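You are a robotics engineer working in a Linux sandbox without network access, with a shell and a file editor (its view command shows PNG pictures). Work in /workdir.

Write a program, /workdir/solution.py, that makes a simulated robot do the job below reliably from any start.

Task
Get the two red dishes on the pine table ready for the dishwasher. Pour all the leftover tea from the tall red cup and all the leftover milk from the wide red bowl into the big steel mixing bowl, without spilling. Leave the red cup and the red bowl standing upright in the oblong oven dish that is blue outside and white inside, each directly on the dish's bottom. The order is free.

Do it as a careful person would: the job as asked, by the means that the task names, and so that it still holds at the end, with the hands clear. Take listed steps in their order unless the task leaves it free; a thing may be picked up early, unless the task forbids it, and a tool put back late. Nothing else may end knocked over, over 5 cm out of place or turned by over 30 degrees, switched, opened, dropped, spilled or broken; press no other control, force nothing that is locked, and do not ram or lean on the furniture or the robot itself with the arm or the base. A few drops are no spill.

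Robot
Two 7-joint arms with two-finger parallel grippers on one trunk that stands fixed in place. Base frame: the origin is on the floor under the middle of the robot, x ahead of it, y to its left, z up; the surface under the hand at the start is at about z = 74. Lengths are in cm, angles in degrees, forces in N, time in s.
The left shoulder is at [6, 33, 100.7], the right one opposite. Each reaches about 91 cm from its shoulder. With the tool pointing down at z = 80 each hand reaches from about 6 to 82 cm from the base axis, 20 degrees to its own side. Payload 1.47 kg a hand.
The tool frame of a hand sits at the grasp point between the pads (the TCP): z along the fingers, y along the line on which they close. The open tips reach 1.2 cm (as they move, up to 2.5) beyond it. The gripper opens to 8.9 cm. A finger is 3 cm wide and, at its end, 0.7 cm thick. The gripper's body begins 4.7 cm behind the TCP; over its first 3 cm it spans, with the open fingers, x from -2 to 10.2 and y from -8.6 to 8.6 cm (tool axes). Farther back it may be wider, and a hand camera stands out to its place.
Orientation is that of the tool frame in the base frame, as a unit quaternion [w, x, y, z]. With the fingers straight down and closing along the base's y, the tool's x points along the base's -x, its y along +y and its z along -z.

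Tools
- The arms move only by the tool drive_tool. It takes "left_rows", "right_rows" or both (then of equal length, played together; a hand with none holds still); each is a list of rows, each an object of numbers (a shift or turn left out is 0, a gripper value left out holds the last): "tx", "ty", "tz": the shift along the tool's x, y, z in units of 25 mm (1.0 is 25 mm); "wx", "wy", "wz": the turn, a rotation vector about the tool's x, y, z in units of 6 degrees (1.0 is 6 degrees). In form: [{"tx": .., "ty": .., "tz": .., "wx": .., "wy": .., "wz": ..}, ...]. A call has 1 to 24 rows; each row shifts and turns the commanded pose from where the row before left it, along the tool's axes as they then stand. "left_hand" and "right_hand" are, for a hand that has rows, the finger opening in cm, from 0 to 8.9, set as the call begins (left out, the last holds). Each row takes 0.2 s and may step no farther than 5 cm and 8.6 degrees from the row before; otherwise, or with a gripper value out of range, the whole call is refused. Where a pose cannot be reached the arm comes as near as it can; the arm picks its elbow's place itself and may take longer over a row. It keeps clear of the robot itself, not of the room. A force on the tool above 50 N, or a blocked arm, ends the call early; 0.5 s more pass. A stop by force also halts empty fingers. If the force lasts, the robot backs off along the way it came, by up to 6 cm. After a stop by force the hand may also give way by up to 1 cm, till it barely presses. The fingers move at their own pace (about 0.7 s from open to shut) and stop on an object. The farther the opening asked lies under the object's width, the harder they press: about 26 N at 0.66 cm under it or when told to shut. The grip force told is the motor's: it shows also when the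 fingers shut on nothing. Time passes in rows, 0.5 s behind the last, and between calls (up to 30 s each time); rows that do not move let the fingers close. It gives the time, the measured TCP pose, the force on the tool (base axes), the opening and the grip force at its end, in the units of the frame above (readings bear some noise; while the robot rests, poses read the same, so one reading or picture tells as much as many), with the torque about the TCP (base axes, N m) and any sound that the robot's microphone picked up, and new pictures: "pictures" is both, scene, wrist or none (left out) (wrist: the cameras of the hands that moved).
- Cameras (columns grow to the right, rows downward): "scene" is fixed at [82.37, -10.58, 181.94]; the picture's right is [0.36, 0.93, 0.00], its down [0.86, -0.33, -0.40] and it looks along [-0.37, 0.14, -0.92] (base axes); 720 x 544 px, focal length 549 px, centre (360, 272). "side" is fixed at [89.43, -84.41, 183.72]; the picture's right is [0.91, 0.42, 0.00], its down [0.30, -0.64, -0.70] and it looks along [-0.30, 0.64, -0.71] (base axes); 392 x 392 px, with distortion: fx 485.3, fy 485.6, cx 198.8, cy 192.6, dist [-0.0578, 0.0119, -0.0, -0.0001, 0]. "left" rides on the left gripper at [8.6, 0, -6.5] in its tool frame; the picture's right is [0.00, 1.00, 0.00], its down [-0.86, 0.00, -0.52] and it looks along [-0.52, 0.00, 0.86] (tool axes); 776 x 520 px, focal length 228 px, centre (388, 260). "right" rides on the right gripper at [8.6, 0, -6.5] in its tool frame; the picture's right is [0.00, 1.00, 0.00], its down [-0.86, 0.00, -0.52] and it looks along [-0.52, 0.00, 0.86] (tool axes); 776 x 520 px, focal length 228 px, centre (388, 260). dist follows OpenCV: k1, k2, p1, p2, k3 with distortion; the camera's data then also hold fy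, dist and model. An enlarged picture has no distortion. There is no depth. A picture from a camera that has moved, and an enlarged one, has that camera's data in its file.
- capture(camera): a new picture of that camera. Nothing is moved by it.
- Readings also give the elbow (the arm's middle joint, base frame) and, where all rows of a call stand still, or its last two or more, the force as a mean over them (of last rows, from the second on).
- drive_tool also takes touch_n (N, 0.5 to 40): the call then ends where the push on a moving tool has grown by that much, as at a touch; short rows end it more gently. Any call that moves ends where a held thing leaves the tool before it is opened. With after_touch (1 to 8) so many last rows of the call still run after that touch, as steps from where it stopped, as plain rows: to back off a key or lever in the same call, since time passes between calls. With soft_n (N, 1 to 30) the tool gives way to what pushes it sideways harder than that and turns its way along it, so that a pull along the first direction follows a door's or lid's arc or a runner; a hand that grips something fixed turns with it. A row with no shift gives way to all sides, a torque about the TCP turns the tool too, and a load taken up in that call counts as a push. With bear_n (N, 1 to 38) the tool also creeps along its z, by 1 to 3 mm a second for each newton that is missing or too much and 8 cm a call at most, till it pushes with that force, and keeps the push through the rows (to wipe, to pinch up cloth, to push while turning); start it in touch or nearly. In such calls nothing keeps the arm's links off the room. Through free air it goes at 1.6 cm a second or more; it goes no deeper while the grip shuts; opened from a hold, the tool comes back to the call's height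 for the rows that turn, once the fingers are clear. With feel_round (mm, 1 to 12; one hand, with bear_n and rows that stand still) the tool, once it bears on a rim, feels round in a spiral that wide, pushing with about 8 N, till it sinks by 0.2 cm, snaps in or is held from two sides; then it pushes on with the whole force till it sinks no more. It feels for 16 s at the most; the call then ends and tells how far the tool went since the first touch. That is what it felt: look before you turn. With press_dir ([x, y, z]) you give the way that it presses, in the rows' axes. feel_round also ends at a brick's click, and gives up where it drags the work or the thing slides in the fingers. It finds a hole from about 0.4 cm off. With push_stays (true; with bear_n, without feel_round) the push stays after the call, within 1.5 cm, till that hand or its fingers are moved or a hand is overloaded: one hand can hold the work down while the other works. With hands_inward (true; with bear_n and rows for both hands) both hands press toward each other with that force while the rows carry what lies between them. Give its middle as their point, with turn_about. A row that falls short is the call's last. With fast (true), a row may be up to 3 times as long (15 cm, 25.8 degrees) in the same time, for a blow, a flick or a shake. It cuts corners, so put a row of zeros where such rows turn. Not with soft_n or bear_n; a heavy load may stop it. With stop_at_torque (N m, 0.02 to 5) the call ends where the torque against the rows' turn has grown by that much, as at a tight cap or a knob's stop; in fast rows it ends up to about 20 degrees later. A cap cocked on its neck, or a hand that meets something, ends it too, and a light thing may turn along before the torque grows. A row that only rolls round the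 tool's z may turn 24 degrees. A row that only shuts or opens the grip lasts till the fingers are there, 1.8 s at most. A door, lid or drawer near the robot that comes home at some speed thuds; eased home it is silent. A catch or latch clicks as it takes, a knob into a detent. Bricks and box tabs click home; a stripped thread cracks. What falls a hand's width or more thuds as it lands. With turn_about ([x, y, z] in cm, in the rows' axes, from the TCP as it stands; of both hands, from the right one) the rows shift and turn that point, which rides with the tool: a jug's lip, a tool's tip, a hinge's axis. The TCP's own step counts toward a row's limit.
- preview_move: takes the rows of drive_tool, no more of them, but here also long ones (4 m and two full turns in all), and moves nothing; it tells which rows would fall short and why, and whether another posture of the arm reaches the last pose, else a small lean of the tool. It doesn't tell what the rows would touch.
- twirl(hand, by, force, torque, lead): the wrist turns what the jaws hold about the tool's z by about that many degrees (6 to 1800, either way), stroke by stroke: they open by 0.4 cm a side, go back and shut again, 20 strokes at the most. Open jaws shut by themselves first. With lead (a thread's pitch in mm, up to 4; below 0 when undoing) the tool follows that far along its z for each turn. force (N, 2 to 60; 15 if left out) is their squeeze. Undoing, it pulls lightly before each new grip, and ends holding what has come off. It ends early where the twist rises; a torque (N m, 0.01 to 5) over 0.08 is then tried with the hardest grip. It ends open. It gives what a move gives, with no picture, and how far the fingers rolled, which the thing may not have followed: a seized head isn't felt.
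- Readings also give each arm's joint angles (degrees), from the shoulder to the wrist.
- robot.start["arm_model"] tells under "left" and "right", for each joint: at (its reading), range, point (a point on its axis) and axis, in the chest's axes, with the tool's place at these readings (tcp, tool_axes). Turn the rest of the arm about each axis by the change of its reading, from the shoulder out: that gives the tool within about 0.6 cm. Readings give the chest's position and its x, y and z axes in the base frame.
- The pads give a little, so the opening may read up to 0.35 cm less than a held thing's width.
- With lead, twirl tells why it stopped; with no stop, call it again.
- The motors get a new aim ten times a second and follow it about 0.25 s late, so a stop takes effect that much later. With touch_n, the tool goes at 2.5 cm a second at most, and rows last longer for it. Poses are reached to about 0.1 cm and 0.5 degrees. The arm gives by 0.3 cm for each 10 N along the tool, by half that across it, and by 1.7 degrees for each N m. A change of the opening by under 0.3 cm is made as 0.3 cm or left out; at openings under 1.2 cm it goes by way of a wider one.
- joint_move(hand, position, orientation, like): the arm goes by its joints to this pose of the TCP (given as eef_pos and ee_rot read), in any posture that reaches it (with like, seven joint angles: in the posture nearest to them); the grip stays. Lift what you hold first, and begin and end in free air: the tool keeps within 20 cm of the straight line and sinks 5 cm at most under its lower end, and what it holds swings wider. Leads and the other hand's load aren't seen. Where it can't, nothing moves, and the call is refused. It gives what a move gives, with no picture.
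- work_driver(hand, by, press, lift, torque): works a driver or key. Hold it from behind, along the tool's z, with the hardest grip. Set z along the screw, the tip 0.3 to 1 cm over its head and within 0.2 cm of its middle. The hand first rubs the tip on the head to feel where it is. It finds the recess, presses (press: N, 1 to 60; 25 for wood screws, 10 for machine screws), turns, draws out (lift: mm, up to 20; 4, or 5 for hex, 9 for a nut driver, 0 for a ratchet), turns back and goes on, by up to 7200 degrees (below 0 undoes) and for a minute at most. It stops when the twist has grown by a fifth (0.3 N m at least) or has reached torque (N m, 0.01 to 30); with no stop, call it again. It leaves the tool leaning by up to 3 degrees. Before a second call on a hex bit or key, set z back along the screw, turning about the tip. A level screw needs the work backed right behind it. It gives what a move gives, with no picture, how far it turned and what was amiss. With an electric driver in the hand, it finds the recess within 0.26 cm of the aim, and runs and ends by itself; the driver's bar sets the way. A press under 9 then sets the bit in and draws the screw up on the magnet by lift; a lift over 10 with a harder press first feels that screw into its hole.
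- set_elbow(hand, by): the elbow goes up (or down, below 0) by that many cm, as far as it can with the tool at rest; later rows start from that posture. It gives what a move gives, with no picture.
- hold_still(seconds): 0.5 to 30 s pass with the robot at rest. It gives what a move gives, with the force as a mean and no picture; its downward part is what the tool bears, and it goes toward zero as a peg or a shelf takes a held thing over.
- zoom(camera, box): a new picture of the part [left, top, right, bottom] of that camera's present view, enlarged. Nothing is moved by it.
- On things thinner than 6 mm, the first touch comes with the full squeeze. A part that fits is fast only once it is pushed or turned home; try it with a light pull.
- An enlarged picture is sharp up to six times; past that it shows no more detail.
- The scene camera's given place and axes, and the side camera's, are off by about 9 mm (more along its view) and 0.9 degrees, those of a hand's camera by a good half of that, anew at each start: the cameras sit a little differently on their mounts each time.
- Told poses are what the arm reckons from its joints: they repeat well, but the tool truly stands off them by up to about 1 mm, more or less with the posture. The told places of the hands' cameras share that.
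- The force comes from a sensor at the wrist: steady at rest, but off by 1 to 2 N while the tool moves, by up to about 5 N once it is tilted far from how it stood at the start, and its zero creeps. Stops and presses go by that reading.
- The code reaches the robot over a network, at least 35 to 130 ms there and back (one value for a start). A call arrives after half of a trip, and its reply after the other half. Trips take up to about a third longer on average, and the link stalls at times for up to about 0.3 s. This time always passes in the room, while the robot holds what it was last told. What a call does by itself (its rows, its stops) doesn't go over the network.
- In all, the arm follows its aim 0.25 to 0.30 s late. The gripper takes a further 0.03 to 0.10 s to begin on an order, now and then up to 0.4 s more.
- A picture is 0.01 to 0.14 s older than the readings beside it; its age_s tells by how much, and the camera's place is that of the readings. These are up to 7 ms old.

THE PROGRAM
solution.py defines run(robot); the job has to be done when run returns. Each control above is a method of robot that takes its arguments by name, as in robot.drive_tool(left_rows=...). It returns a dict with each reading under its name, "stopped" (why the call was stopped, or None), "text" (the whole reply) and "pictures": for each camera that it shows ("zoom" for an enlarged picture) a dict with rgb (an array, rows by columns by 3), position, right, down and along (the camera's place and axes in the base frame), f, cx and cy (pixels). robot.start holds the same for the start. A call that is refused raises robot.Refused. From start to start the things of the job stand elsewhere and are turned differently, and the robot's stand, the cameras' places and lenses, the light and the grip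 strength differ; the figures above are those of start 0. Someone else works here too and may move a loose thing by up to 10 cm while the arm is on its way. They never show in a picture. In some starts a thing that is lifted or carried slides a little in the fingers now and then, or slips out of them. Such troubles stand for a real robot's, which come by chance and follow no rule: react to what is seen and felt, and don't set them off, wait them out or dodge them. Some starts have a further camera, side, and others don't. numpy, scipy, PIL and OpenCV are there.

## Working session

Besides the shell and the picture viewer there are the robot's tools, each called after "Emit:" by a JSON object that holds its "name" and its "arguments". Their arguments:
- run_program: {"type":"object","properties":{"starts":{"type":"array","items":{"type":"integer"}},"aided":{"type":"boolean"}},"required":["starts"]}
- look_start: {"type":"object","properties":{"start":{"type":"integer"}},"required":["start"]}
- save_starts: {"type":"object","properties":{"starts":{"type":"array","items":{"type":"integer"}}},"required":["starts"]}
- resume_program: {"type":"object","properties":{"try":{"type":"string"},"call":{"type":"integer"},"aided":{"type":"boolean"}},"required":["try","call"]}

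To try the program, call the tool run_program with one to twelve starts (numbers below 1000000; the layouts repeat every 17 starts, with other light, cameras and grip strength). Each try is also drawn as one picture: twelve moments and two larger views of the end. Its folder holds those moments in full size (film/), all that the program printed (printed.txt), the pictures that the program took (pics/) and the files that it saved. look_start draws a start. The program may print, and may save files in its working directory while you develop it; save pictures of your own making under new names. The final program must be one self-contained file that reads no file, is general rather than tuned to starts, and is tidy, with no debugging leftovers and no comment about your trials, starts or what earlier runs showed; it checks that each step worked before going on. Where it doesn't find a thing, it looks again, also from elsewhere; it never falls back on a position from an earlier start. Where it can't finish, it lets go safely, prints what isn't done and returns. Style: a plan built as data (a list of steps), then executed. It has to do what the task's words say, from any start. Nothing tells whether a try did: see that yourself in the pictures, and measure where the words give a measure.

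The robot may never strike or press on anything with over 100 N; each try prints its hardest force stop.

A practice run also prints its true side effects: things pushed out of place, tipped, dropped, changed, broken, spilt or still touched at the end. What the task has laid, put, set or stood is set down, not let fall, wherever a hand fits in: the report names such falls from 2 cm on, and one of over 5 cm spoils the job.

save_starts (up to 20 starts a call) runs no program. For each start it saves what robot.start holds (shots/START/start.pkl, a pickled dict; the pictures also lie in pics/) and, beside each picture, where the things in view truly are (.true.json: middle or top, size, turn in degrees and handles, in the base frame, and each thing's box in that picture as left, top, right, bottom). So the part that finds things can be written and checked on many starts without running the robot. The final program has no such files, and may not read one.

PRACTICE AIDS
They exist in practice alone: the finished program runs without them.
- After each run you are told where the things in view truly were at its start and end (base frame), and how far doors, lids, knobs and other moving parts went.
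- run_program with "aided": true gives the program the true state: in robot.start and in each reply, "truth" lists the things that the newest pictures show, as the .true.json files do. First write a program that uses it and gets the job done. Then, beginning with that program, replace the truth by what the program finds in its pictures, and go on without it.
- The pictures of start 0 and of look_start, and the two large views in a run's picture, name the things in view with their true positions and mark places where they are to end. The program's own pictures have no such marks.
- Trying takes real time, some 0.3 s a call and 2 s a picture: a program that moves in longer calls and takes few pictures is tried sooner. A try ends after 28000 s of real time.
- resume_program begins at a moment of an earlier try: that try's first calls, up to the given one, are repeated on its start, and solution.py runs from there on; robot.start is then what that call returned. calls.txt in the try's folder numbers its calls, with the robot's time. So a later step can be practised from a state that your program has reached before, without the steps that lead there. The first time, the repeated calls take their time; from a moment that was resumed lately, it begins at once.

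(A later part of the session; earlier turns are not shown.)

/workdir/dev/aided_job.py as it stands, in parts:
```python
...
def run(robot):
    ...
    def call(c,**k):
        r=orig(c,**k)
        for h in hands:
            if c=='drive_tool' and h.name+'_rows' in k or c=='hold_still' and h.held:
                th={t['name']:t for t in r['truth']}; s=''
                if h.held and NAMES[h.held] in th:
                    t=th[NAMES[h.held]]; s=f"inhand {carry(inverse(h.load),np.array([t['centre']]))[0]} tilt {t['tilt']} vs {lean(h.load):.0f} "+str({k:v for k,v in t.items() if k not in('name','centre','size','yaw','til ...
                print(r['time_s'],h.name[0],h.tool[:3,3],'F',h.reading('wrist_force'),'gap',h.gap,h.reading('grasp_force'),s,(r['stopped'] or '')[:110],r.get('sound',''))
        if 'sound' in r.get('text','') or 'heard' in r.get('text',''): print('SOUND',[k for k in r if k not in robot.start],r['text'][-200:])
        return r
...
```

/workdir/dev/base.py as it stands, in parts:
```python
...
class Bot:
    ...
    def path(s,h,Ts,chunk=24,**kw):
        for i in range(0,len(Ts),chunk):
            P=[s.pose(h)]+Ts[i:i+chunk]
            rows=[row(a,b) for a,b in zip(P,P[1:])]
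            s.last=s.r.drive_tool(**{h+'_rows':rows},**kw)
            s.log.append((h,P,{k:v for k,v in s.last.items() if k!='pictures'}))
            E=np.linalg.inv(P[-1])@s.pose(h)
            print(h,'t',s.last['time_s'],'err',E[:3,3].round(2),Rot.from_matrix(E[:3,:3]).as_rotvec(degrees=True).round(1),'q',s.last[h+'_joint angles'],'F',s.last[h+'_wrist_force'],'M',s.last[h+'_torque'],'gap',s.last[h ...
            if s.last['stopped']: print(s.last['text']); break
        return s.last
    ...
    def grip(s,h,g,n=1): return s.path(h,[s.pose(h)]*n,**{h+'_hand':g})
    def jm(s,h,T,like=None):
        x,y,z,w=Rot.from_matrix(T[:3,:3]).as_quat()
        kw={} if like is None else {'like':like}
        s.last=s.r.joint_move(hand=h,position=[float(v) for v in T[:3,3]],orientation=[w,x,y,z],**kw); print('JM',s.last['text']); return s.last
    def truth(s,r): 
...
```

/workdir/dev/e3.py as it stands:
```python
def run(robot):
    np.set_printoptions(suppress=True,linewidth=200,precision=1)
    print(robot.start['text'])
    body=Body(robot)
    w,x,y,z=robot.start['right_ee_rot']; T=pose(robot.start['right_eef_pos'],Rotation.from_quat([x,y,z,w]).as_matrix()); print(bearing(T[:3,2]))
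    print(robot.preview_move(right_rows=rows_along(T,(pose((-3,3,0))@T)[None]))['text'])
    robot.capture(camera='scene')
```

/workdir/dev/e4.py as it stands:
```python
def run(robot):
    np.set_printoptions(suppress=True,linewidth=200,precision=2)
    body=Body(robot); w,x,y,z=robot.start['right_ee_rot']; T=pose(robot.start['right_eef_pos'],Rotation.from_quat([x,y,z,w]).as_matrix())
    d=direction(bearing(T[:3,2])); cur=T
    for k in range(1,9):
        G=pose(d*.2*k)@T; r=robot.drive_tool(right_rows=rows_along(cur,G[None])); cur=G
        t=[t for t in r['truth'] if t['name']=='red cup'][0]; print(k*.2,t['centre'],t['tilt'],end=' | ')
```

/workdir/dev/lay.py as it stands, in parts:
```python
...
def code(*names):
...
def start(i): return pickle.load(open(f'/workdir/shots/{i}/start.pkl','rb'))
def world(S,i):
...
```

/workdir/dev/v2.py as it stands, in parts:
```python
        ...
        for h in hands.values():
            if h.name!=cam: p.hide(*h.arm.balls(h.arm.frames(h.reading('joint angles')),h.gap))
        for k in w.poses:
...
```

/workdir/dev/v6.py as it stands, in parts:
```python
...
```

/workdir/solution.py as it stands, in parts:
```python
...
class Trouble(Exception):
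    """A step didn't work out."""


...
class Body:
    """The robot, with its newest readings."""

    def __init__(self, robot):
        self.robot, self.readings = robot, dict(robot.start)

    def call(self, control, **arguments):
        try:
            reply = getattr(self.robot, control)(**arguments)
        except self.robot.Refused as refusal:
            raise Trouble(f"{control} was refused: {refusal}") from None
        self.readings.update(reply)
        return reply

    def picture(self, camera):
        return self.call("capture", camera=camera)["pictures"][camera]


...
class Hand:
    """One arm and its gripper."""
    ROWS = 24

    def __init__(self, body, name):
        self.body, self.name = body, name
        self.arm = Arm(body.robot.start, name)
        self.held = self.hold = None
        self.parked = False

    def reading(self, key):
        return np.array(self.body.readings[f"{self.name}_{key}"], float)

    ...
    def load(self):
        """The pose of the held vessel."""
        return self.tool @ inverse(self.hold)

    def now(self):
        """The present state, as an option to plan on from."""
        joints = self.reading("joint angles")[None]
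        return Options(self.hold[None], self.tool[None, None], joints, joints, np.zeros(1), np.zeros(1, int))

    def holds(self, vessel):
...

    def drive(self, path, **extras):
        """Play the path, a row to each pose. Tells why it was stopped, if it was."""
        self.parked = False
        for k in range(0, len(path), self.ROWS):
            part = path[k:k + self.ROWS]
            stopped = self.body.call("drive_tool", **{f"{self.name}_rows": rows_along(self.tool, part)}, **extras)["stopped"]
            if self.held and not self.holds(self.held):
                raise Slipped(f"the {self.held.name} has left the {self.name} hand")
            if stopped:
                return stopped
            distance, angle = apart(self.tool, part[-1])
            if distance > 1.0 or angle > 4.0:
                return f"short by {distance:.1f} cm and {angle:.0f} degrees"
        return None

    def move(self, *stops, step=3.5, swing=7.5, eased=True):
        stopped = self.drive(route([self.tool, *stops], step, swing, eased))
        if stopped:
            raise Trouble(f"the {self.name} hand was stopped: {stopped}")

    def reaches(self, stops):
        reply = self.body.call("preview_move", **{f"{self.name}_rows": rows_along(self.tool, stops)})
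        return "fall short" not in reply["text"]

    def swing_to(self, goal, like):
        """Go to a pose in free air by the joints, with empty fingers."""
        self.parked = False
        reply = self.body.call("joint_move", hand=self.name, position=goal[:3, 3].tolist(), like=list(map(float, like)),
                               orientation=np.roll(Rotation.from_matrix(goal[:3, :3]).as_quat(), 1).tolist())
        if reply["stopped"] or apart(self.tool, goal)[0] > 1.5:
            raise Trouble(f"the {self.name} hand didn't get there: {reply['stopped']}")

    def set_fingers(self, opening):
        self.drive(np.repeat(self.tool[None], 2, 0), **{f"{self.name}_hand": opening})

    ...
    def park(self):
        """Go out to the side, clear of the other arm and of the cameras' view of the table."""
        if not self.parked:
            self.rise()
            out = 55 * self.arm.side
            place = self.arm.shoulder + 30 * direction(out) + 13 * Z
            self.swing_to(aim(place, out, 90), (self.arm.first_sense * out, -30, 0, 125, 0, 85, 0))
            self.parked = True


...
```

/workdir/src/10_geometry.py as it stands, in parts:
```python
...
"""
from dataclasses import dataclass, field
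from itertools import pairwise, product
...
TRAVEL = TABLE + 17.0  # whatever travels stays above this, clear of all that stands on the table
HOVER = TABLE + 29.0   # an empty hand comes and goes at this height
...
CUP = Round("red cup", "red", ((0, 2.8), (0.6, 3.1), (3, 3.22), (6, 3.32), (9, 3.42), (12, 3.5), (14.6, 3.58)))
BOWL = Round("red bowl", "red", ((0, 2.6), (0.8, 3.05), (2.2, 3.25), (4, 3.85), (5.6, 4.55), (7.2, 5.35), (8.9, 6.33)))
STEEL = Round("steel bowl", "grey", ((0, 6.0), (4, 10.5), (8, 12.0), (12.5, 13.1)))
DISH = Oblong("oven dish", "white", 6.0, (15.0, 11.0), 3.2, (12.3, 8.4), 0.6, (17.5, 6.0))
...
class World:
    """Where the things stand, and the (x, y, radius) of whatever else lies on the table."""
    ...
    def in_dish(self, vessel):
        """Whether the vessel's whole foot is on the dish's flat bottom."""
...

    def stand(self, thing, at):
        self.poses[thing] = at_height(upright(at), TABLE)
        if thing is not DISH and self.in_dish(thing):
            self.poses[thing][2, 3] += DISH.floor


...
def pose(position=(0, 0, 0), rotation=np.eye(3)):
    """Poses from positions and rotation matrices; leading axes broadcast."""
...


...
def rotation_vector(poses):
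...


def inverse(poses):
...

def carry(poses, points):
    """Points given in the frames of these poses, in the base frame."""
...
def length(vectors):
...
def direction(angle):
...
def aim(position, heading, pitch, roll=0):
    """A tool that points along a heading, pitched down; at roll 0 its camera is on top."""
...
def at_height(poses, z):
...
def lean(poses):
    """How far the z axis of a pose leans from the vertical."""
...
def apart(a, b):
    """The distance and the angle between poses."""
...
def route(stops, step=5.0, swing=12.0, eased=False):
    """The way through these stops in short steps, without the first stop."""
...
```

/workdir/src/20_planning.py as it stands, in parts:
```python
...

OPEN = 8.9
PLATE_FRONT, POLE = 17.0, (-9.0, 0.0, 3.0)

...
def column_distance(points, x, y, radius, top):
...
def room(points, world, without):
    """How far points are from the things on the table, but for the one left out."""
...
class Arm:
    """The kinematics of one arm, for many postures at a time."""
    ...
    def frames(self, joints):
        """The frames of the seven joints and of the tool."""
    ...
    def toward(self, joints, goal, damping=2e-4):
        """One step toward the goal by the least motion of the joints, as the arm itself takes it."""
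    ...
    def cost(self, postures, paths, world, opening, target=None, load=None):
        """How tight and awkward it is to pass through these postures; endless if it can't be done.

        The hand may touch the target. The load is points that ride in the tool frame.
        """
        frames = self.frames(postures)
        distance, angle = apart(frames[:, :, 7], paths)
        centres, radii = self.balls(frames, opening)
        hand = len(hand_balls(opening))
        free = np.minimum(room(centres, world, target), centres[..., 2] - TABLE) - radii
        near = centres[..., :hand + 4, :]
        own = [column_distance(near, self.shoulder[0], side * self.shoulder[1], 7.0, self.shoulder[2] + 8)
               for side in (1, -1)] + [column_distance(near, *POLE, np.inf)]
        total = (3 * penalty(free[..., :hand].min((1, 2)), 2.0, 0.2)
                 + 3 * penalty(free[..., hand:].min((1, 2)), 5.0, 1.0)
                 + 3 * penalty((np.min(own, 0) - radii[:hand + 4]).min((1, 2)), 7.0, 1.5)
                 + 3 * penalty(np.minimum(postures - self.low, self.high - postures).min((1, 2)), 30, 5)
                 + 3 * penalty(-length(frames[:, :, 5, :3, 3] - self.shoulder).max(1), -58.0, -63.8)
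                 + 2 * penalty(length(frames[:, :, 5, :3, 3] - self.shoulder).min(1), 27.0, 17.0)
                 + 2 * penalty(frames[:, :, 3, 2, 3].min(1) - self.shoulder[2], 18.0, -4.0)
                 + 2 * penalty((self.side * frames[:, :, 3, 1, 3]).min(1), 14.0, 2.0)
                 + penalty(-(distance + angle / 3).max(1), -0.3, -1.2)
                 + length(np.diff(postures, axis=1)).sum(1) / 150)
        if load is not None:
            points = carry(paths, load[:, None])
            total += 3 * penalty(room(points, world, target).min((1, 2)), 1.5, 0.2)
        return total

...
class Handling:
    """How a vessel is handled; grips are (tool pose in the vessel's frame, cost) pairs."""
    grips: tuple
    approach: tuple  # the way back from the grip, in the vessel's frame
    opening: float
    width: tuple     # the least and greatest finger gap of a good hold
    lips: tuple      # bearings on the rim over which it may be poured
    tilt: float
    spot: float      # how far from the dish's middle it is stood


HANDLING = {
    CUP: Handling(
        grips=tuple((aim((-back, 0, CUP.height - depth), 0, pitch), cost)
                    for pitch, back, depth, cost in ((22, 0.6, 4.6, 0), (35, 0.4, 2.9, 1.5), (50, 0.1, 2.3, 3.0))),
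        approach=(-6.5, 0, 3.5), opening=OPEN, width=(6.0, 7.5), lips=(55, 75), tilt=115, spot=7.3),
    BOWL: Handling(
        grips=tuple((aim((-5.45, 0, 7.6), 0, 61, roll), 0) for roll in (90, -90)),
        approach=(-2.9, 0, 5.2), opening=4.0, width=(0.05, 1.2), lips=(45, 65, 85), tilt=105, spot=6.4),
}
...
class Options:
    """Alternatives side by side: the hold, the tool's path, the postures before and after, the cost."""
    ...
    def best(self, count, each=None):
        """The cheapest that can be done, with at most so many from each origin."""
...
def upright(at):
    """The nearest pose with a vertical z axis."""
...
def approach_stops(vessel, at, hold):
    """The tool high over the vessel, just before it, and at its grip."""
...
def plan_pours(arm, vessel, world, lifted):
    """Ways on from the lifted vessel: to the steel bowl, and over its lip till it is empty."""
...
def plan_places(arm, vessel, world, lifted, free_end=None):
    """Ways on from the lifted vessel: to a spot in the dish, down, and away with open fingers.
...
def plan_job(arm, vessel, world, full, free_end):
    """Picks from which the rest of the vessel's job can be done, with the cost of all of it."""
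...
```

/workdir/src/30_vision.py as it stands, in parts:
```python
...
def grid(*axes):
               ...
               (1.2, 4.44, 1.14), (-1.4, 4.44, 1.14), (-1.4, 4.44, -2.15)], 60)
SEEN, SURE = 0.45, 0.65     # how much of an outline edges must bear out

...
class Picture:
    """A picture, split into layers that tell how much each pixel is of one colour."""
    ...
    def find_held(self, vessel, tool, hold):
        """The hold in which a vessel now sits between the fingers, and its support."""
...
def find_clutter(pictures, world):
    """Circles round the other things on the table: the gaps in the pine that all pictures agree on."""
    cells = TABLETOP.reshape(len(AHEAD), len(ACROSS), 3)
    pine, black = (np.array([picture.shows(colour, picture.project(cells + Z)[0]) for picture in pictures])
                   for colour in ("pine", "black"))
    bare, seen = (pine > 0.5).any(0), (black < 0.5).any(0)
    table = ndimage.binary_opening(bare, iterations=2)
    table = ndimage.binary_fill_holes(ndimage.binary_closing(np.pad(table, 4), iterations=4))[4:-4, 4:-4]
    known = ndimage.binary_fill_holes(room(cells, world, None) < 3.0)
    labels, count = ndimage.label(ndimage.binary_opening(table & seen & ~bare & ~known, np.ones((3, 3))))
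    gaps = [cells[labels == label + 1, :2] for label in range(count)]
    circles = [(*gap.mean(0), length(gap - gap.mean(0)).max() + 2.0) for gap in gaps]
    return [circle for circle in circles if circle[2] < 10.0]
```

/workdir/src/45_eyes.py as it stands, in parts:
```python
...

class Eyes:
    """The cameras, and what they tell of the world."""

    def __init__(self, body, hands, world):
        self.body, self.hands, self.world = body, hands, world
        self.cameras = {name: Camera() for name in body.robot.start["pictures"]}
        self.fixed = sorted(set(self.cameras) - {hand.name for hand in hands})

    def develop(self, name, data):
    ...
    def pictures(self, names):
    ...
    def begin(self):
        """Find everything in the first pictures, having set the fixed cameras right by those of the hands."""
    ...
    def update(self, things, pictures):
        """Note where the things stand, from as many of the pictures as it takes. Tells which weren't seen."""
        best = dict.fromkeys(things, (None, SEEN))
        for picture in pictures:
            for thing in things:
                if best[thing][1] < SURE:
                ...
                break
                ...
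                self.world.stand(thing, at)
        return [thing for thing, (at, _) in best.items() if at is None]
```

```bash
cd /workdir && python - <<'EOF'
s=open('src/30_vision.py').read()
s=s.replace('''    table = ndimage.binary_opening(bare, iterations=2)
    table = ndimage.binary_fill_holes(ndimage.binary_closing(np.pad(table, 4), iterations=4))[4:-4, 4:-4]
''','''    table = ndimage.grey_closing(ndimage.binary_opening(bare, np.ones((4, 4))), 11, mode="constant")
''')
open('src/30_vision.py','w').write(s)
s=open('src/10_geometry.py').read()
s=s.replace("(12.5, 13.1)","(12.5, 13.05)")
open('src/10_geometry.py','w').write(s)
EOF
export OMP_NUM_THREADS=1; (python dev/v6.py $(seq 0 18) > /tmp/a & python dev/v6.py $(seq 19 36) > /tmp/b; wait); cat /tmp/a /tmp/b | sed 's/\] \[ .*//; s/ [0-9.]*s err.*clutter//' | tr -d ',' | paste -sd' ' | fold -w 200
cat > /tmp/k.py <<'EOF'
import sys; sys.path.insert(0,'dev')
from lay import *
np.set_printoptions(suppress=True,linewidth=200,precision=1)
S=code('10_','20_'); a=S.Arm(start(0),'left')
for r,z in ((30,13),(36,12),(40,12),(44,12)):
    out=60; g=S.aim(a.shoulder+r*S.direction(out)+z*S.Z,out,90); j=np.array([[a.first_sense*out,-10,0,105,0,85,0.]])
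    for k in range(20): j=a.toward(j,g[None])
    print(r,z,g[:3,3],j,a.frames(j)[0,[3,5],:3,3].ravel())
EOF
python /tmp/k.py
```

```text
0 [[71 37 6] [78 -47 7] [85 25 6] 1 [[22 -51 5] [66 37 7] [83 26 7] 2 [[66 23 7] [82 11 6] 3 [[66 24 6] [82 13 6] 4 [[66 19 6] [82 8 6] 5 [[58 55 4] [66 21 6] [83 9 6] 6 [[57 42 4] [66 31 6] [82 19 6]
 7 [[72 24 6] [87 12 6] 8 [[71 35 6] [87 24 7] 9 [[71 22 6] [87 9 6] 10 [[72 19 6] [87 7 5] 11 [[82 34 6] 12 [[66 18 7] [82 6 5] 13 [[66 27 6] [82 16 5] 14 [[71 29 6] [87 17 6] 15 [[25 -55 7] [63 32 6
] [78 20 6] 16 [[66 26 7] [82 14 6] 17 [[71 37 6] [76 48 5] [86 25 6] 18 [[66 36 6] [81 25 6] 19 [[66 22 6] [82 10 5] 20 [[66 25 6] [82 13 5] 21 [[65 19 7] [80 8 5] 22 [[66 20 7] [82 8 5] 23 [[66 31 6
] [82 19 6] 24 [[71 24 6] [86 12 6] 25 [[72 37 7] [86 24 6] 26 [[72 21 7] [87 9 6] 27 [[72 20 6] [87 7 7] 28 [[80 33 5] 29 [[66 19 5] [82 6 6] 30 [[66 28 6] [81 16 6] 31 [[71 28 5] [86 15 5] 32 [[63 3
3 7] [62 39 4] [80 21 7] 33 [[66 26 6] [82 14 5] 34 [[71 38 6] [80 -49 4] [86 26 6] 35 [[68 37 5] [82 25 6] 36 [[66 23 6] [82 11 6]
30 13 [ 21.   59.  113.7] [[-60.  -32.3   0.  118.3  -0.   94.    0. ]] [  0.4  23.3 128.3  17.2  52.4 138.4]
36 12 [ 24.   64.2 112.7] [[-60.  -21.6   0.  112.   -0.   89.6   0. ]] [  3.1  27.9 129.9  20.2  57.6 137.4]
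40 12 [ 26.   67.6 112.7] [[-60.  -14.    0.  105.3  -0.   88.7   0. ]] [  5.   31.2 130.4  22.2  61.  137.4]
44 12 [ 28.   71.1 112.7] [[-60.   -6.3  -0.   97.6  -0.   88.7   0. ]] [  7.   34.7 130.4  24.2  64.5 137.4]
```

```bash
cd /workdir && python - <<'EOF'
s=open('src/20_planning.py').read()
s=s.replace("PLATE_FRONT, POLE = 17.0, (-9.0, 0.0, 3.0)","POLE = (-9.0, 0.0, 3.0)  # x, y and radius of the robot's mast")
old=s[s.index("        near = centres[..., :hand + 4, :]"):s.index("        total = (3 * penalty")]
new='''        x, y, z = self.shoulder
        own = np.minimum(column_distance(centres, x, -y, 9.0, z + 38), column_distance(centres, *POLE, np.inf))
        own[..., :hand + 4] = np.minimum(own, column_distance(centres, x, y, 7.0, z + 8))[..., :hand + 4]
'''
s=s.replace(old,new)
s=s.replace("(np.min(own, 0) - radii[:hand + 4]).min((1, 2))","(own - radii).min((1, 2))")
s=s.replace("((22, 0.6, 4.6, 0), (35, 0.4, 2.9, 1.5), (50, 0.1, 2.3, 3.0))","((22, 0.8, 4.4, 0), (35, 0.6, 2.9, 2.0), (50, 0.3, 2.3, 4.0))")
s=s.replace("lips=(45, 65, 85)","lips=(50, 68, 85)")
s=s.replace('''    lips: tuple      # bearings''','''    slack: float     # how far it may slide out of the fingers and still be held well
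    lips: tuple      # bearings''')
s=s.replace("width=(6.0, 7.5), lips","width=(6.0, 7.5), slack=2.0, lips").replace("width=(0.05, 1.2), lips","width=(0.15, 1.2), slack=1.5, lips")
open('src/20_planning.py','w').write(s)
EOF
cat > src/40_hands.py <<'EOF'
# ---------------------------------------------------------------- driving

class Trouble(Exception):
    """A step didn't work out."""


class Body:
    """The robot, with its newest readings."""

    def __init__(self, robot):
        self.robot, self.readings = robot, dict(robot.start)

    def call(self, control, **arguments):
        try:
            reply = getattr(self.robot, control)(**arguments)
        except self.robot.Refused as refusal:
            raise Trouble(f"{control} was refused: {refusal}") from None
        self.readings.update(reply)
        return reply

    def picture(self, camera):
        return self.call("capture", camera=camera)["pictures"][camera]


def rows_along(start, path):
    path = np.concatenate([start[None], path])
    steps = inverse(path[:-1]) @ path[1:]
    numbers = np.c_[steps[:, :3, 3] / 2.5, rotation_vector(steps) / 6]
    return [dict(zip(("tx", "ty", "tz", "wx", "wy", "wz"), row)) for row in numbers.tolist()]


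@dataclass
class Grip:
    """A vessel between the fingers. A hold is the tool's pose in the vessel's frame."""
    vessel: Round
    hold: np.ndarray
    first_hold: np.ndarray
    origin: np.ndarray  # where the vessel stood

    @property
    def loose(self):
        """Whether it has slid or swung so far that it should be taken anew."""
        outward = (self.hold - self.first_hold)[:3, 3]
        slid = max(outward[2], -outward[0] * 2) if self.vessel.radius < OPEN / 2 else outward @ -self.hold[:3, 2]
        return slid > HANDLING[self.vessel].slack or apart(self.hold, self.first_hold)[1] > 12


class Hand:
    """One arm and its gripper."""
    ROWS = 24

    def __init__(self, body, name):
        self.body, self.name = body, name
        self.arm = Arm(body.robot.start, name)
        self.grip = None
        self.way_out = []  # stops that lead the open hand from a vessel back into free air
        self.parked = False

    def reading(self, key):
        return np.array(self.body.readings[f"{self.name}_{key}"], float)

    @property
    def tool(self):
        return pose(self.reading("eef_pos"), Rotation.from_quat(np.roll(self.reading("ee_rot"), -1)).as_matrix())

    @property
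    def gap(self):
        return float(self.reading("finger_gap"))

    @property
    def load(self):
        """The pose of the held vessel."""
        return self.tool @ inverse(self.grip.hold)

    def now(self):
        """The present state, as an option to plan on from."""
        joints = self.reading("joint angles")[None]
        return Options(self.grip.hold[None], self.tool[None, None], joints, joints, np.zeros(1), np.zeros(1, int))

    def balls(self):
        """Centres and radii of balls that enclose the arm from the elbow on, and what it holds."""
        centres, radii = self.arm.balls(self.arm.frames(self.reading("joint angles")), self.gap)
        if not self.grip:
            return centres, radii
        heights, widths = np.transpose(self.grip.vessel.wall)
        return np.r_[centres, carry(self.load, np.outer(heights, Z))], np.r_[radii, widths + 0.5]

    def feel_grip(self):
        """Make sure by the fingers' gap that the vessel is still there."""
        vessel = self.grip.vessel
        least, most = HANDLING[vessel].width
        if not least <= self.gap <= most:
            self.grip = None
            raise Trouble(f"the {vessel.name} is not between the {self.name} fingers")

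    def drive(self, path, **extras):
        """Play the path, a row to each pose. Tells why it ended early, if it did."""
        self.parked = False
        for k in range(0, len(path), self.ROWS):
            part = path[k:k + self.ROWS]
            reply = self.body.call("drive_tool", **{f"{self.name}_rows": rows_along(self.tool, part)}, **extras)
            if self.grip:
                self.feel_grip()
            distance, angle = apart(self.tool, part[-1])
            if reply["stopped"] or distance > 1.0 or angle > 4.0:
                return reply["stopped"] or f"short by {distance:.1f} cm and {angle:.0f} degrees"
        return None

    def move(self, *stops, step=3.5, swing=7.5, eased=True):
        stopped = self.drive(route([self.tool, *stops], step, swing, eased))
        if stopped:
            raise Trouble(f"the {self.name} hand was stopped: {stopped}")

    def bring(self, *places, **pace):
        """Move so that the held vessel passes through these poses."""
        self.move(*(at @ self.grip.hold for at in places), **pace)

    def reaches(self, stops):
        reply = self.body.call("preview_move", **{f"{self.name}_rows": rows_along(self.tool, np.array(stops))})
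        return "fall short" not in reply["text"]

    def swing_to(self, goal, like):
        """Go to a pose in free air by the joints, with empty fingers."""
        self.withdraw()
        self.parked = False
        reply = self.body.call("joint_move", hand=self.name, position=goal[:3, 3].tolist(), like=list(map(float, like)),
                               orientation=np.roll(Rotation.from_matrix(goal[:3, :3]).as_quat(), 1).tolist())
        if reply["stopped"] or apart(self.tool, goal)[0] > 1.5:
            raise Trouble(f"the {self.name} hand didn't get there: {reply['stopped']}")

    def set_fingers(self, opening):
        self.drive(np.repeat(self.tool[None], 2, 0), **{f"{self.name}_hand": opening})

    def withdraw(self):
        """Take the empty hand up into free air."""
        stops, self.way_out = self.way_out, []
        if stops:
            self.move(*stops, step=2.5)
        if self.tool[2, 3] < HOVER - 3:
            self.move(at_height(self.tool, HOVER))

    def point_down(self, heading, reach):
        """Hold the hand high, fingers down, so far from its shoulder; its camera then looks along the heading."""
        heading *= self.arm.side
        place = self.arm.shoulder + reach * direction(heading) + 12 * Z
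        self.swing_to(aim(place, heading, 90), (self.arm.first_sense * heading, -10, 0, 100, 0, 90, 0))

    def park(self):
        """Go out to the side, clear of the other arm and of the cameras' view of the table."""
        if not self.parked:
            self.point_down(60, 41)
            self.parked = True


EOF
sed -i 's/^        return \[thing for thing, (at, _) in best.items() if at is None\]/&/' src/45_eyes.py
cat > /tmp/k.py <<'EOF'
import sys; sys.path.insert(0,'dev')
from lay import *
np.set_printoptions(suppress=True,linewidth=200,precision=1)
S=code('10_','20_'); 
for n in ('left','right'):
  a=S.Arm(start(0),n); out=60*a.side; g=S.aim(a.shoulder+41*S.direction(out)+12*S.Z,out,90); j=np.array([[a.first_sense*out,-10,0,100,0,90,0.]])
  for k in range(20): j=a.toward(j,g[None])
  print(g[:3,:].round(2),j,a.low,a.high)
EOF
python /tmp/k.py; grep -n "preview" runs/00[3-8]*/printed.txt | head -5 | cut -c1-600; head -c 1500 runs/006_start3/printed.txt
```

```text
[[  0.5   0.9   0.   26.5]
 [  0.9  -0.5   0.   68.5]
 [  0.    0.   -1.  112.7]] [[-60.  -12.1   0.  103.5  -0.   88.6   0. ]] [-175. -116. -175.   -3. -175.  -95. -175.] [175. 118. 175. 181. 175. 178. 175.]
[[  0.5  -0.9   0.   26.5]
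 [ -0.9  -0.5  -0.  -68.5]
 [  0.    0.   -1.  112.7]] [[-60.  -12.1   0.  103.5  -0.   88.6  -0. ]] [-175. -116. -175.   -3. -175.  -95. -175.] [175. 118. 175. 181. 175. 178. 175.]
time_s: 131.1
left_eef_pos: [23.23, 57.53, 113.7]
left_ee_rot: [-0.002, 0.887, 0.462, -0.001]
left_wrist_force: [0.1, 0.4, 0.0]
left_torque: [-0.07, 0.03, -0.02]
left_finger_gap: 8.88
left_grasp_force: 0.0
left_joint angles: [-55.7, -32.4, 0.7, 118.4, 0.1, 94.0, -0.2]
left_elbow: [-0.29, 23.69, 128.32]
right_eef_pos: [30.9, 6.74, 101.13]
right_ee_rot: [0.091, 0.818, -0.132, 0.552]
right_wrist_force: [-0.1, -0.1, -0.1]
right_torque: [0.08, 0.09, 0.0]
right_finger_gap: 6.92
right_grasp_force: 25.8
right_joint angles: [58.1, 8.3, 29.2, 119.3, -66.6, 90.9, 130.1]
right_elbow: [8.4, -24.2, 128.99]
right hand out of reach, approached as far as the arm can: row 21 (row 21: the arm would meet the other arm; short by 0.4 cm and 0.0 degrees)
right joints allow a turn about the tool's z of: [40.0, -300.0]
chest position: [0.0, -0.01, 100.7]
chest axes: [[1.0, 0.0, 0.0], [0.0, 1.0, 0.0], [0.0, 0.0, 1.0]]
-18.52805261402231
right hand would fall short: row 1 (row 1: the arm would meet the other arm; short by 4.2 cm and 0.0 degrees; no clear posture reaches the last pose from here; it does with the tool turned by [5.0, -2.0, 14.0] degrees about the base axes)
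```

```bash
cd /workdir && python - <<'EOF'
s=open('src/40_hands.py').read()
old=s[s.index("        outward = (self.hold"):s.index("class Hand:")]
new='''        backward, _, upward = (self.hold - self.first_hold)[:3, 3] * (-2, 0, 1)
        return max(backward, upward) > HANDLING[self.vessel].slack or apart(self.hold, self.first_hold)[1] > 12


'''
s=s.replace(old,new)
old=s[s.index("    def feel_grip"):s.index("    def drive(")]
new='''    def feel_grip(self):
        """Make sure by the fingers' gap that the vessel is still there."""
        if self.grip and self.gap < SHUT:
            vessel, self.grip = self.grip.vessel, None
            raise Trouble(f"the {vessel.name} is not between the {self.name} fingers")

'''
s=s.replace(old,new)
s=s.replace('''            if self.grip:
                self.feel_grip()
''','''            self.feel_grip()
''')
open('src/40_hands.py','w').write(s)
s=open('src/20_planning.py').read()
s=s.replace("OPEN = 8.9\n","OPEN, SHUT = 8.9, 0.15   # finger gaps: wide open, and with nothing between them\n")
s=s.replace("width=(0.15, 1.2)","width=(SHUT, 1.2)")
open('src/20_planning.py','w').write(s)
s=open('src/45_eyes.py').read()
s+='''
    def look(self, things, *cameras):
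        """Look for the things with these cameras, or else with the fixed ones. Tells which weren't seen."""
        return self.update(things, self.pictures(cameras or self.fixed)) if things else []

    def search(self, things):
        """Look for the things, from ever other places till all are seen."""
        missing = self.look(self.look(things), *(hand.name for hand in self.hands))
        free = [hand for hand in self.hands if not hand.grip]
        if missing:
            for hand in free:
                hand.park()
            missing = self.look(missing)
        for hand, lookout in product(free, LOOKOUTS):
            if missing:
                with suppress(Trouble):
                    hand.point_down(*lookout)
                    missing = self.look(missing, hand.name)
                hand.park()
        if missing:
            for thing in missing:
                self.world.poses.pop(thing, None)
            raise Trouble("can't see the " + " or the ".join(thing.name for thing in missing))

    def inspect(self, hand):
        """See how the vessel now sits between the fingers."""
        grip, picture = hand.grip, next(self.pictures([hand.name]))
        hold, support = picture.find_held(grip.vessel, hand.tool, grip.hold)
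        if support < GLIMPSED:
            raise Trouble(f"the {grip.vessel.name} doesn't sit in the hand as it should")
        grip.hold = hold


'''
s=s.replace('''class Eyes:''','''LOOKOUTS = ((10, 32), (-25, 48))  # heading and reach of the places from which a hand looks over the table


class Eyes:''')
open('src/45_eyes.py','w').write(s)
s=open('src/30_vision.py').read()
s=s.replace("SEEN, SURE = 0.45, 0.65     # how","GLIMPSED, SEEN, SURE = 0.25, 0.45, 0.65  # how")
open('src/30_vision.py','w').write(s)
s=open('src/10_geometry.py').read()
s=s.replace("from dataclasses","from collections import Counter\nfrom collections.abc import Callable\nfrom contextlib import suppress\nfrom dataclasses")
s=s.replace('''    def stand(self, thing, at):''','''    def moved(self, before, limit):
        """The things that stand off the poses they had before."""
        changes = {thing: apart(at, before[thing]) for thing, at in self.poses.items() if thing in before}
        return [thing for thing, (distance, angle) in changes.items() if distance > limit or angle > 3 * limit]

    def stand(self, thing, at):''')
open('src/10_geometry.py','w').write(s)
EOF
cat > src/50_job.py <<'EOF'
# ---------------------------------------------------------------- the job

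class Job:
    """What can be done with the vessels, and what has been done so far."""

    def __init__(self, robot):
        self.body, self.world = Body(robot), World()
        self.hands = [Hand(self.body, name) for name in ("left", "right")]
        self.eyes = Eyes(self.body, self.hands, self.world)
        self.emptied, self.setbacks, self.checked = set(), Counter(), False
        self.eyes.begin()

    def holder(self, vessel):
        return next((hand for hand in self.hands if hand.grip and hand.grip.vessel is vessel), None)

    def others(self, vessel):
        return [thing for thing in self.world.poses if thing is not vessel]

    def is_taken(self, vessel):
        return bool(self.holder(vessel)) or self.is_stood(vessel)

    def is_poured(self, vessel):
        return vessel in self.emptied

    def is_stood(self, vessel):
        return self.is_poured(vessel) and self.world.in_dish(vessel)

    def is_clear(self, _):
        return self.checked and all(hand.parked for hand in self.hands)

    def free_end(self, vessel):
        """The shoulder toward which the dish is best left free, while another vessel is still to come."""
        for other in HANDLING:
            if other is not vessel and other in self.world.poses and not self.is_stood(other):
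                foot = self.world.poses[other][:3, 3]
                return min((hand.arm.shoulder for hand in self.hands), key=lambda shoulder: length(shoulder - foot))
        return None

    def hover(self, vessel):
        """Bring a hand over the vessel, ready for the best grip. Tells the hand, the vessel's frame and the hold."""
        plans = [(hand, plan_job(hand.arm, vessel, self.world, not self.is_poured(vessel), self.free_end(vessel)))
                 for hand in self.hands]
        picks = sorted(((hand, plan[k]) for hand, plan in plans for k in range(len(plan))), key=lambda pick: pick[1].cost)
        for hand, pick in in_turn(picks, self.setbacks[vessel] // 2):
            for other in self.hands:
                if other is not hand:
                    other.park()
            at = pose(self.world.poses[vessel][:3, 3], (pick.path[-1] @ inverse(pick.hold))[:3, :3])
            with suppress(Trouble):
                hand.swing_to(pick.path[0], pick.before)
                if hand.reaches([*approach_stops(vessel, at, pick.hold), pick.path[-1]]):
                    hand.set_fingers(HANDLING[vessel].opening)
                    return hand, at, pick.hold
        raise Trouble(f"no arm has a clear way to the {vessel.name}")

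    def take(self, vessel):
        """Close in on the vessel, looking again at each stop, grip it and lift it."""
        self.checked = False
        needed = [vessel, DISH] + [STEEL] * (not self.is_poured(vessel))
        self.eyes.search(needed)
        planned = dict(self.world.poses)
        hand, at, hold = self.hover(vessel)
        self.eyes.look(self.others(vessel))
        for stop in (1, 2):
            if self.eyes.look([vessel], hand.name):
                raise Trouble(f"the {hand.name} hand doesn't see the {vessel.name}")
            if moved := self.world.moved(planned, 2.5):
                raise Trouble(f"the {moved[0].name} has been moved")
            at[:3, 3] = self.world.poses[vessel][:3, 3]
            stops = approach_stops(vessel, at, hold)
            hand.way_out = list(stops[stop - 1::-1])
            hand.move(*stops[stop - 1:stop + 1], step=2.5)
        there, support = self.eyes.sight(vessel, next(self.eyes.pictures([hand.name])))
        if support < GLIMPSED or apart(there, self.world.poses[vessel])[0] > 1.2:
            raise Trouble(f"the {vessel.name} isn't where the fingers would close")
        hand.set_fingers(0)
        hand.grip, hand.way_out = Grip(vessel, hold, hold, at), []
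        del self.world.poses[vessel]
        hand.feel_grip()
        hand.bring(at_height(at, TRAVEL), step=2.5)
        self.check_grip(hand)

    def check_grip(self, hand):
        """A full vessel goes on only in a good grip; an empty one is as safe on its way to the dish as back."""
        self.eyes.inspect(hand)
        vessel = hand.grip.vessel
        least, most = HANDLING[vessel].width
        if not self.is_poured(vessel) and (hand.grip.loose or not least <= hand.gap <= most):
            raise Trouble(f"the {vessel.name} has slid in the fingers")

    def carry_over(self, hand, target, plan):
        """Carry the vessel over the target, anew if that has been moved. Tells the vessel's poses from there on."""
        vessel = hand.grip.vessel
        for _ in range(4):
            planned = dict(self.world.poses)
            path = next((path for path in plan().path if hand.reaches(path)), None)
            if path is None:
                raise Trouble(f"the {hand.name} arm has no clear way to the {target.name}")
            path = path @ inverse(hand.grip.hold)
            hand.bring(path[0], step=3.0)
            if target in self.eyes.look(self.others(vessel)):
                self.eyes.search([target])
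            self.check_grip(hand)
            if not self.world.moved(planned, 1.5):
                return path
        raise Trouble(f"the {target.name} doesn't stay in one place")

    def pour(self, vessel):
        """Tip the vessel over the steel bowl till its whole wall slopes down to the lip, and let it drain."""
        hand = self.holder(vessel)

        def plan():
            pours = plan_pours(hand.arm, vessel, self.world, hand.now()).best(12)
            return pours[plan_places(hand.arm, vessel, self.world, pours, self.free_end(vessel)).best(12, each=1).origin]

        path = self.carry_over(hand, STEEL, plan)
        try:
            for stage in (path[1:5], path[5:9], path[9:], path[-1:]):
                hand.bring(*stage, step=2.0, swing=3.0, eased=False)
                self.eyes.inspect(hand)
            self.body.call("hold_still", seconds=3)
            self.eyes.inspect(hand)
            if lean(hand.load) < HANDLING[vessel].tilt - 8:
                raise Trouble(f"the {vessel.name} wasn't tipped far enough")
            self.emptied.add(vessel)
        finally:
            if hand.grip:
                hand.bring(*path[lean(path) < lean(hand.load) + 1][::-1], step=2.5, swing=6.0, eased=False)
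        self.eyes.inspect(hand)

    def set_down(self, hand, spot):
        """Lower the vessel till it is felt and seen to rest at the spot's height, then let go and withdraw."""
        grip = hand.grip
        for _ in range(3):
            above, below = (at_height(spot, spot[2, 3] + rise) @ grip.hold for rise in (1.2, -1.2))
            touched = hand.tool[2, 3] > above[2, 3] and hand.drive(route([hand.tool, above], 2.0, 5.0), touch_n=6)
            touched = touched or hand.drive(route([hand.tool, below], 0.12), touch_n=3)
            with suppress(Trouble):
                self.eyes.inspect(hand)
            if touched and abs(hand.load[2, 3] - spot[2, 3]) < 0.9:
                break
        else:
            raise Trouble(f"the {grip.vessel.name} didn't come to rest")
        at = upright(hand.load)
        hand.grip, hand.way_out = None, list(approach_stops(grip.vessel, at, grip.hold)[1::-1])
        self.world.stand(grip.vessel, at)
        hand.set_fingers(HANDLING[grip.vessel].opening)
        hand.withdraw()

    def stand(self, vessel):
        """Stand the vessel on the dish's bottom."""
        hand = self.holder(vessel)
        path = self.carry_over(hand, DISH, lambda: plan_places(
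            hand.arm, vessel, self.world, hand.now(), self.free_end(vessel)).best(12))
        self.set_down(hand, path[-1])
        self.eyes.search(self.eyes.look([vessel], hand.name))
        if not self.world.in_dish(vessel):
            raise Trouble(f"the {vessel.name} doesn't stand on the dish's bottom")

    def clear(self, _):
        """Take the hands away and see where everything stands."""
        for hand in self.hands:
            hand.park()
        self.checked = True
        self.eyes.search([DISH, *filter(self.is_poured, HANDLING)])

    def put_back(self, hand):
        """Set the held vessel down where it stood, or on the nearest free spot."""
        grip, span = hand.grip, np.arange(-8, 9, 2)
        with suppress(Trouble):
            self.eyes.inspect(hand)
        shifts = grid(span, span, [0])
        crowded = np.maximum(grip.vessel.radius + 1 - room(grip.origin[:3, 3] + shifts, self.world, None), 0)
        spot = pose(shifts[np.argmin(length(shifts) + 10 * crowded)]) @ grip.origin
        if length((hand.load - spot)[:2, 3]) > 1.5:
            hand.bring(at_height(upright(hand.load), TRAVEL), at_height(spot, TRAVEL), step=2.5)
        self.set_down(hand, spot)

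    def let_go(self):
        """Get both hands empty and into free air."""
        for hand, _ in product(self.hands, range(3)):
            try:
                if hand.grip:
                    self.body.call("hold_still", seconds=1)
                    hand.feel_grip()
                    self.put_back(hand)
                hand.withdraw()
            except Trouble as trouble:
                print(f"while letting go: {trouble}")


def in_turn(items, first):
    """All the items, beginning further on."""
    return [items[(first + k) % len(items)] for k in range(len(items))]


# ---------------------------------------------------------------- the plan

@dataclass(frozen=True)
class Step:
    words: str
    do: Callable
    is_done: Callable
    vessel: Round = None


PLAN = [
    Step("take the red bowl", Job.take, Job.is_taken, BOWL),
    Step("pour the milk into the steel bowl", Job.pour, Job.is_poured, BOWL),
    Step("stand the red bowl in the oven dish", Job.stand, Job.is_stood, BOWL),
    Step("take the red cup", Job.take, Job.is_taken, CUP),
    Step("pour the tea into the steel bowl", Job.pour, Job.is_poured, CUP),
    Step("stand the red cup in the oven dish", Job.stand, Job.is_stood, CUP),
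    Step("take the hands away and check the end", Job.clear, Job.is_clear),
]
SETBACKS = 8  # so many times the work on one vessel may go wrong before it is given up


def run(robot):
    """Always do the first step that isn't done, so that whatever comes undone is done again."""
    job = Job(robot)

    def open_steps():
        return [step for step in PLAN if not step.is_done(job, step.vessel)]

    try:
        while step := next((step for step in open_steps() if job.setbacks[step.vessel] < SETBACKS), None):
            try:
                step.do(job, step.vessel)
            except Trouble as trouble:
                print(f"{step.words}: {trouble}")
                job.setbacks[step.vessel] += 1
                job.let_go()
                if any(hand.grip for hand in job.hands):
                    break
    finally:
        job.let_go()
        print("not done: " + "; ".join(step.words for step in open_steps()) if open_steps() else "all done")
EOF
cat > dev/tail.py <<'EOF'


# ---- dev logging
_run=run
def run(robot):
    import pickle,time
    np.set_printoptions(suppress=True,linewidth=200,precision=1)
    NAMES={CUP:'red cup',BOWL:'red bowl',STEEL:'steel mixing bowl',DISH:'oven dish'}
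    f=open('log.txt','w'); J=[]; last={}
    def log(*a): print('%.1f'%(J[0].body.readings['time_s'] if J else 0),*a,file=f,flush=True)
    def T(): return {t['name']:t for t in J[0].body.readings.get('truth',[])}
    oi=Job.__init__
    def init(self,robot):
        ob=Eyes.begin; Eyes.begin=lambda s:None; oi(self,robot); Eyes.begin=ob; J.append(self); self.eyes.begin(); log('clutter',np.array(self.world.clutter).tolist())
    Job.__init__=init
    oc=Body.call
    def call(self,c,**k):
        try: r=oc(self,c,**k)
        except Trouble as e: log('REFUSED',e); raise
        if c=='preview_move':
            if 'fall short' in r['text']: log('PREVIEW',r['text'][:200])
        elif c!='capture':
            for h in J[0].hands:
                if h.name+'_rows' in k or k.get('hand')==h.name:
                    log(c[:5],h.name[0],h.tool[:3,3],'F',h.reading('wrist_force'),'gap',h.gap,(r['stopped'] or '')[:130], h.reading('joint angles').round() if c=='joint_move' else '')
        for l in r.get('text','').split('\n'):
            if 'sound' in l or 'heard' in l: log('SOUND',l)
        for n,t in T().items():
            th=[k for k in NAMES if NAMES[k]==n]
            if th and J[0].holder(th[0]): last.pop(n,None); continue
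            if n in last and length(np.subtract(t['centre'],last[n]))>.6: log('TRUEMOVE',n,last[n],t['centre'],t['tilt'],t['yaw'])
            last[n]=t['centre']
        return r
    Body.call=call
    os_=Eyes.sight
    def sight(self,thing,pic):
        at,s=os_(self,thing,pic); t=T().get(NAMES[thing]); cam=[n for n,c in self.cameras.items() if c is pic.camera][0]
        log('  see',cam,thing.name,'%.2f'%s,at[:2,3],'err',at[:2,3]-t['centre'][:2] if t else '')
        return at,s
    Eyes.sight=sight
    of=Picture.find_held
    def fh(self,v,tool,hold):
        H,s=of(self,v,tool,hold); P=tool@inverse(H); t=T().get(NAMES[v])
        log('  held',v.name,'%.2f'%s,'slid',(H-J[0].holder(v).grip.first_hold)[:3,3],'lean %.0f z %.1f'%(lean(P),P[2,3]),*(('err',carry(P,np.array([[0,0,v.height/2]]))[0]-t['centre'],t['tilt']) if t else ()))
        return H,s
    Picture.find_held=fh
    op=globals()['plan_job']
    def pj(arm,v,*a):
        o=op(arm,v,*a); log('plan',arm.name,v.name,o.cost[:4],'pitch %.0f'%(lean(o.path[0,-1])-90) if len(o) else ''); return o
    globals()['plan_job']=pj
    _run(robot)
EOF
cat src/*.py dev/tail.py > solution.py; python -c "import ast;ast.parse(open('solution.py').read())"; wc solution.py
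```

```text
 1244  6627 58077 solution.py
```

Emit:
{"name": "run_program", "arguments": {"starts": [1,3], "aided": true}}

```text
start 1: the program ran to its end; ended at 202 s after 107 calls; force stops 0; side effects: none; picture: runs/009_start1/film.png
truly, at the start (base frame, cm): red cup middle [36.9, -24.9, 81.3], turned -83.0 degrees; steel mixing bowl middle [72.0, -5.5, 80.2], turned -131.0 degrees; oven dish middle [34.2, 20.5, 77.0], turned -94.0 degrees; red bowl middle [60.1, 22.9, 78.5], turned -7.0 degrees
truly, at the end (base frame, cm): red cup middle [35.9, 13.3, 81.9], turned -63.0 degrees; steel mixing bowl middle [72.0, -5.5, 80.2], turned -131.0 degrees; oven dish middle [34.2, 20.5, 77.0], turned -94.0 degrees; red bowl middle [34.5, 27.1, 79.1], turned 15.0 degrees
take the red cup: the red cup has slid in the fingers
all done

start 3: the program ran to its end; ended at 162 s after 86 calls; force stops 0; side effects: none; picture: runs/009_start3/film.png
truly, at the start (base frame, cm): red cup middle [34.1, -40.5, 81.3], turned 22.0 degrees; steel mixing bowl middle [71.5, -26.6, 80.2], turned -74.0 degrees; oven dish middle [34.5, 7.9, 77.0], turned 161.0 degrees; red bowl middle [63.2, 0.8, 78.5], turned 91.0 degrees
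truly, at the end (base frame, cm): red cup middle [26.8, 7.7, 81.9], turned 35.0 degrees; steel mixing bowl middle [71.5, -26.6, 80.2], turned -74.0 degrees; oven dish middle [34.5, 7.9, 77.0], turned 161.0 degrees; red bowl middle [41.0, 5.5, 79.1], turned 93.0 degrees
all done
```

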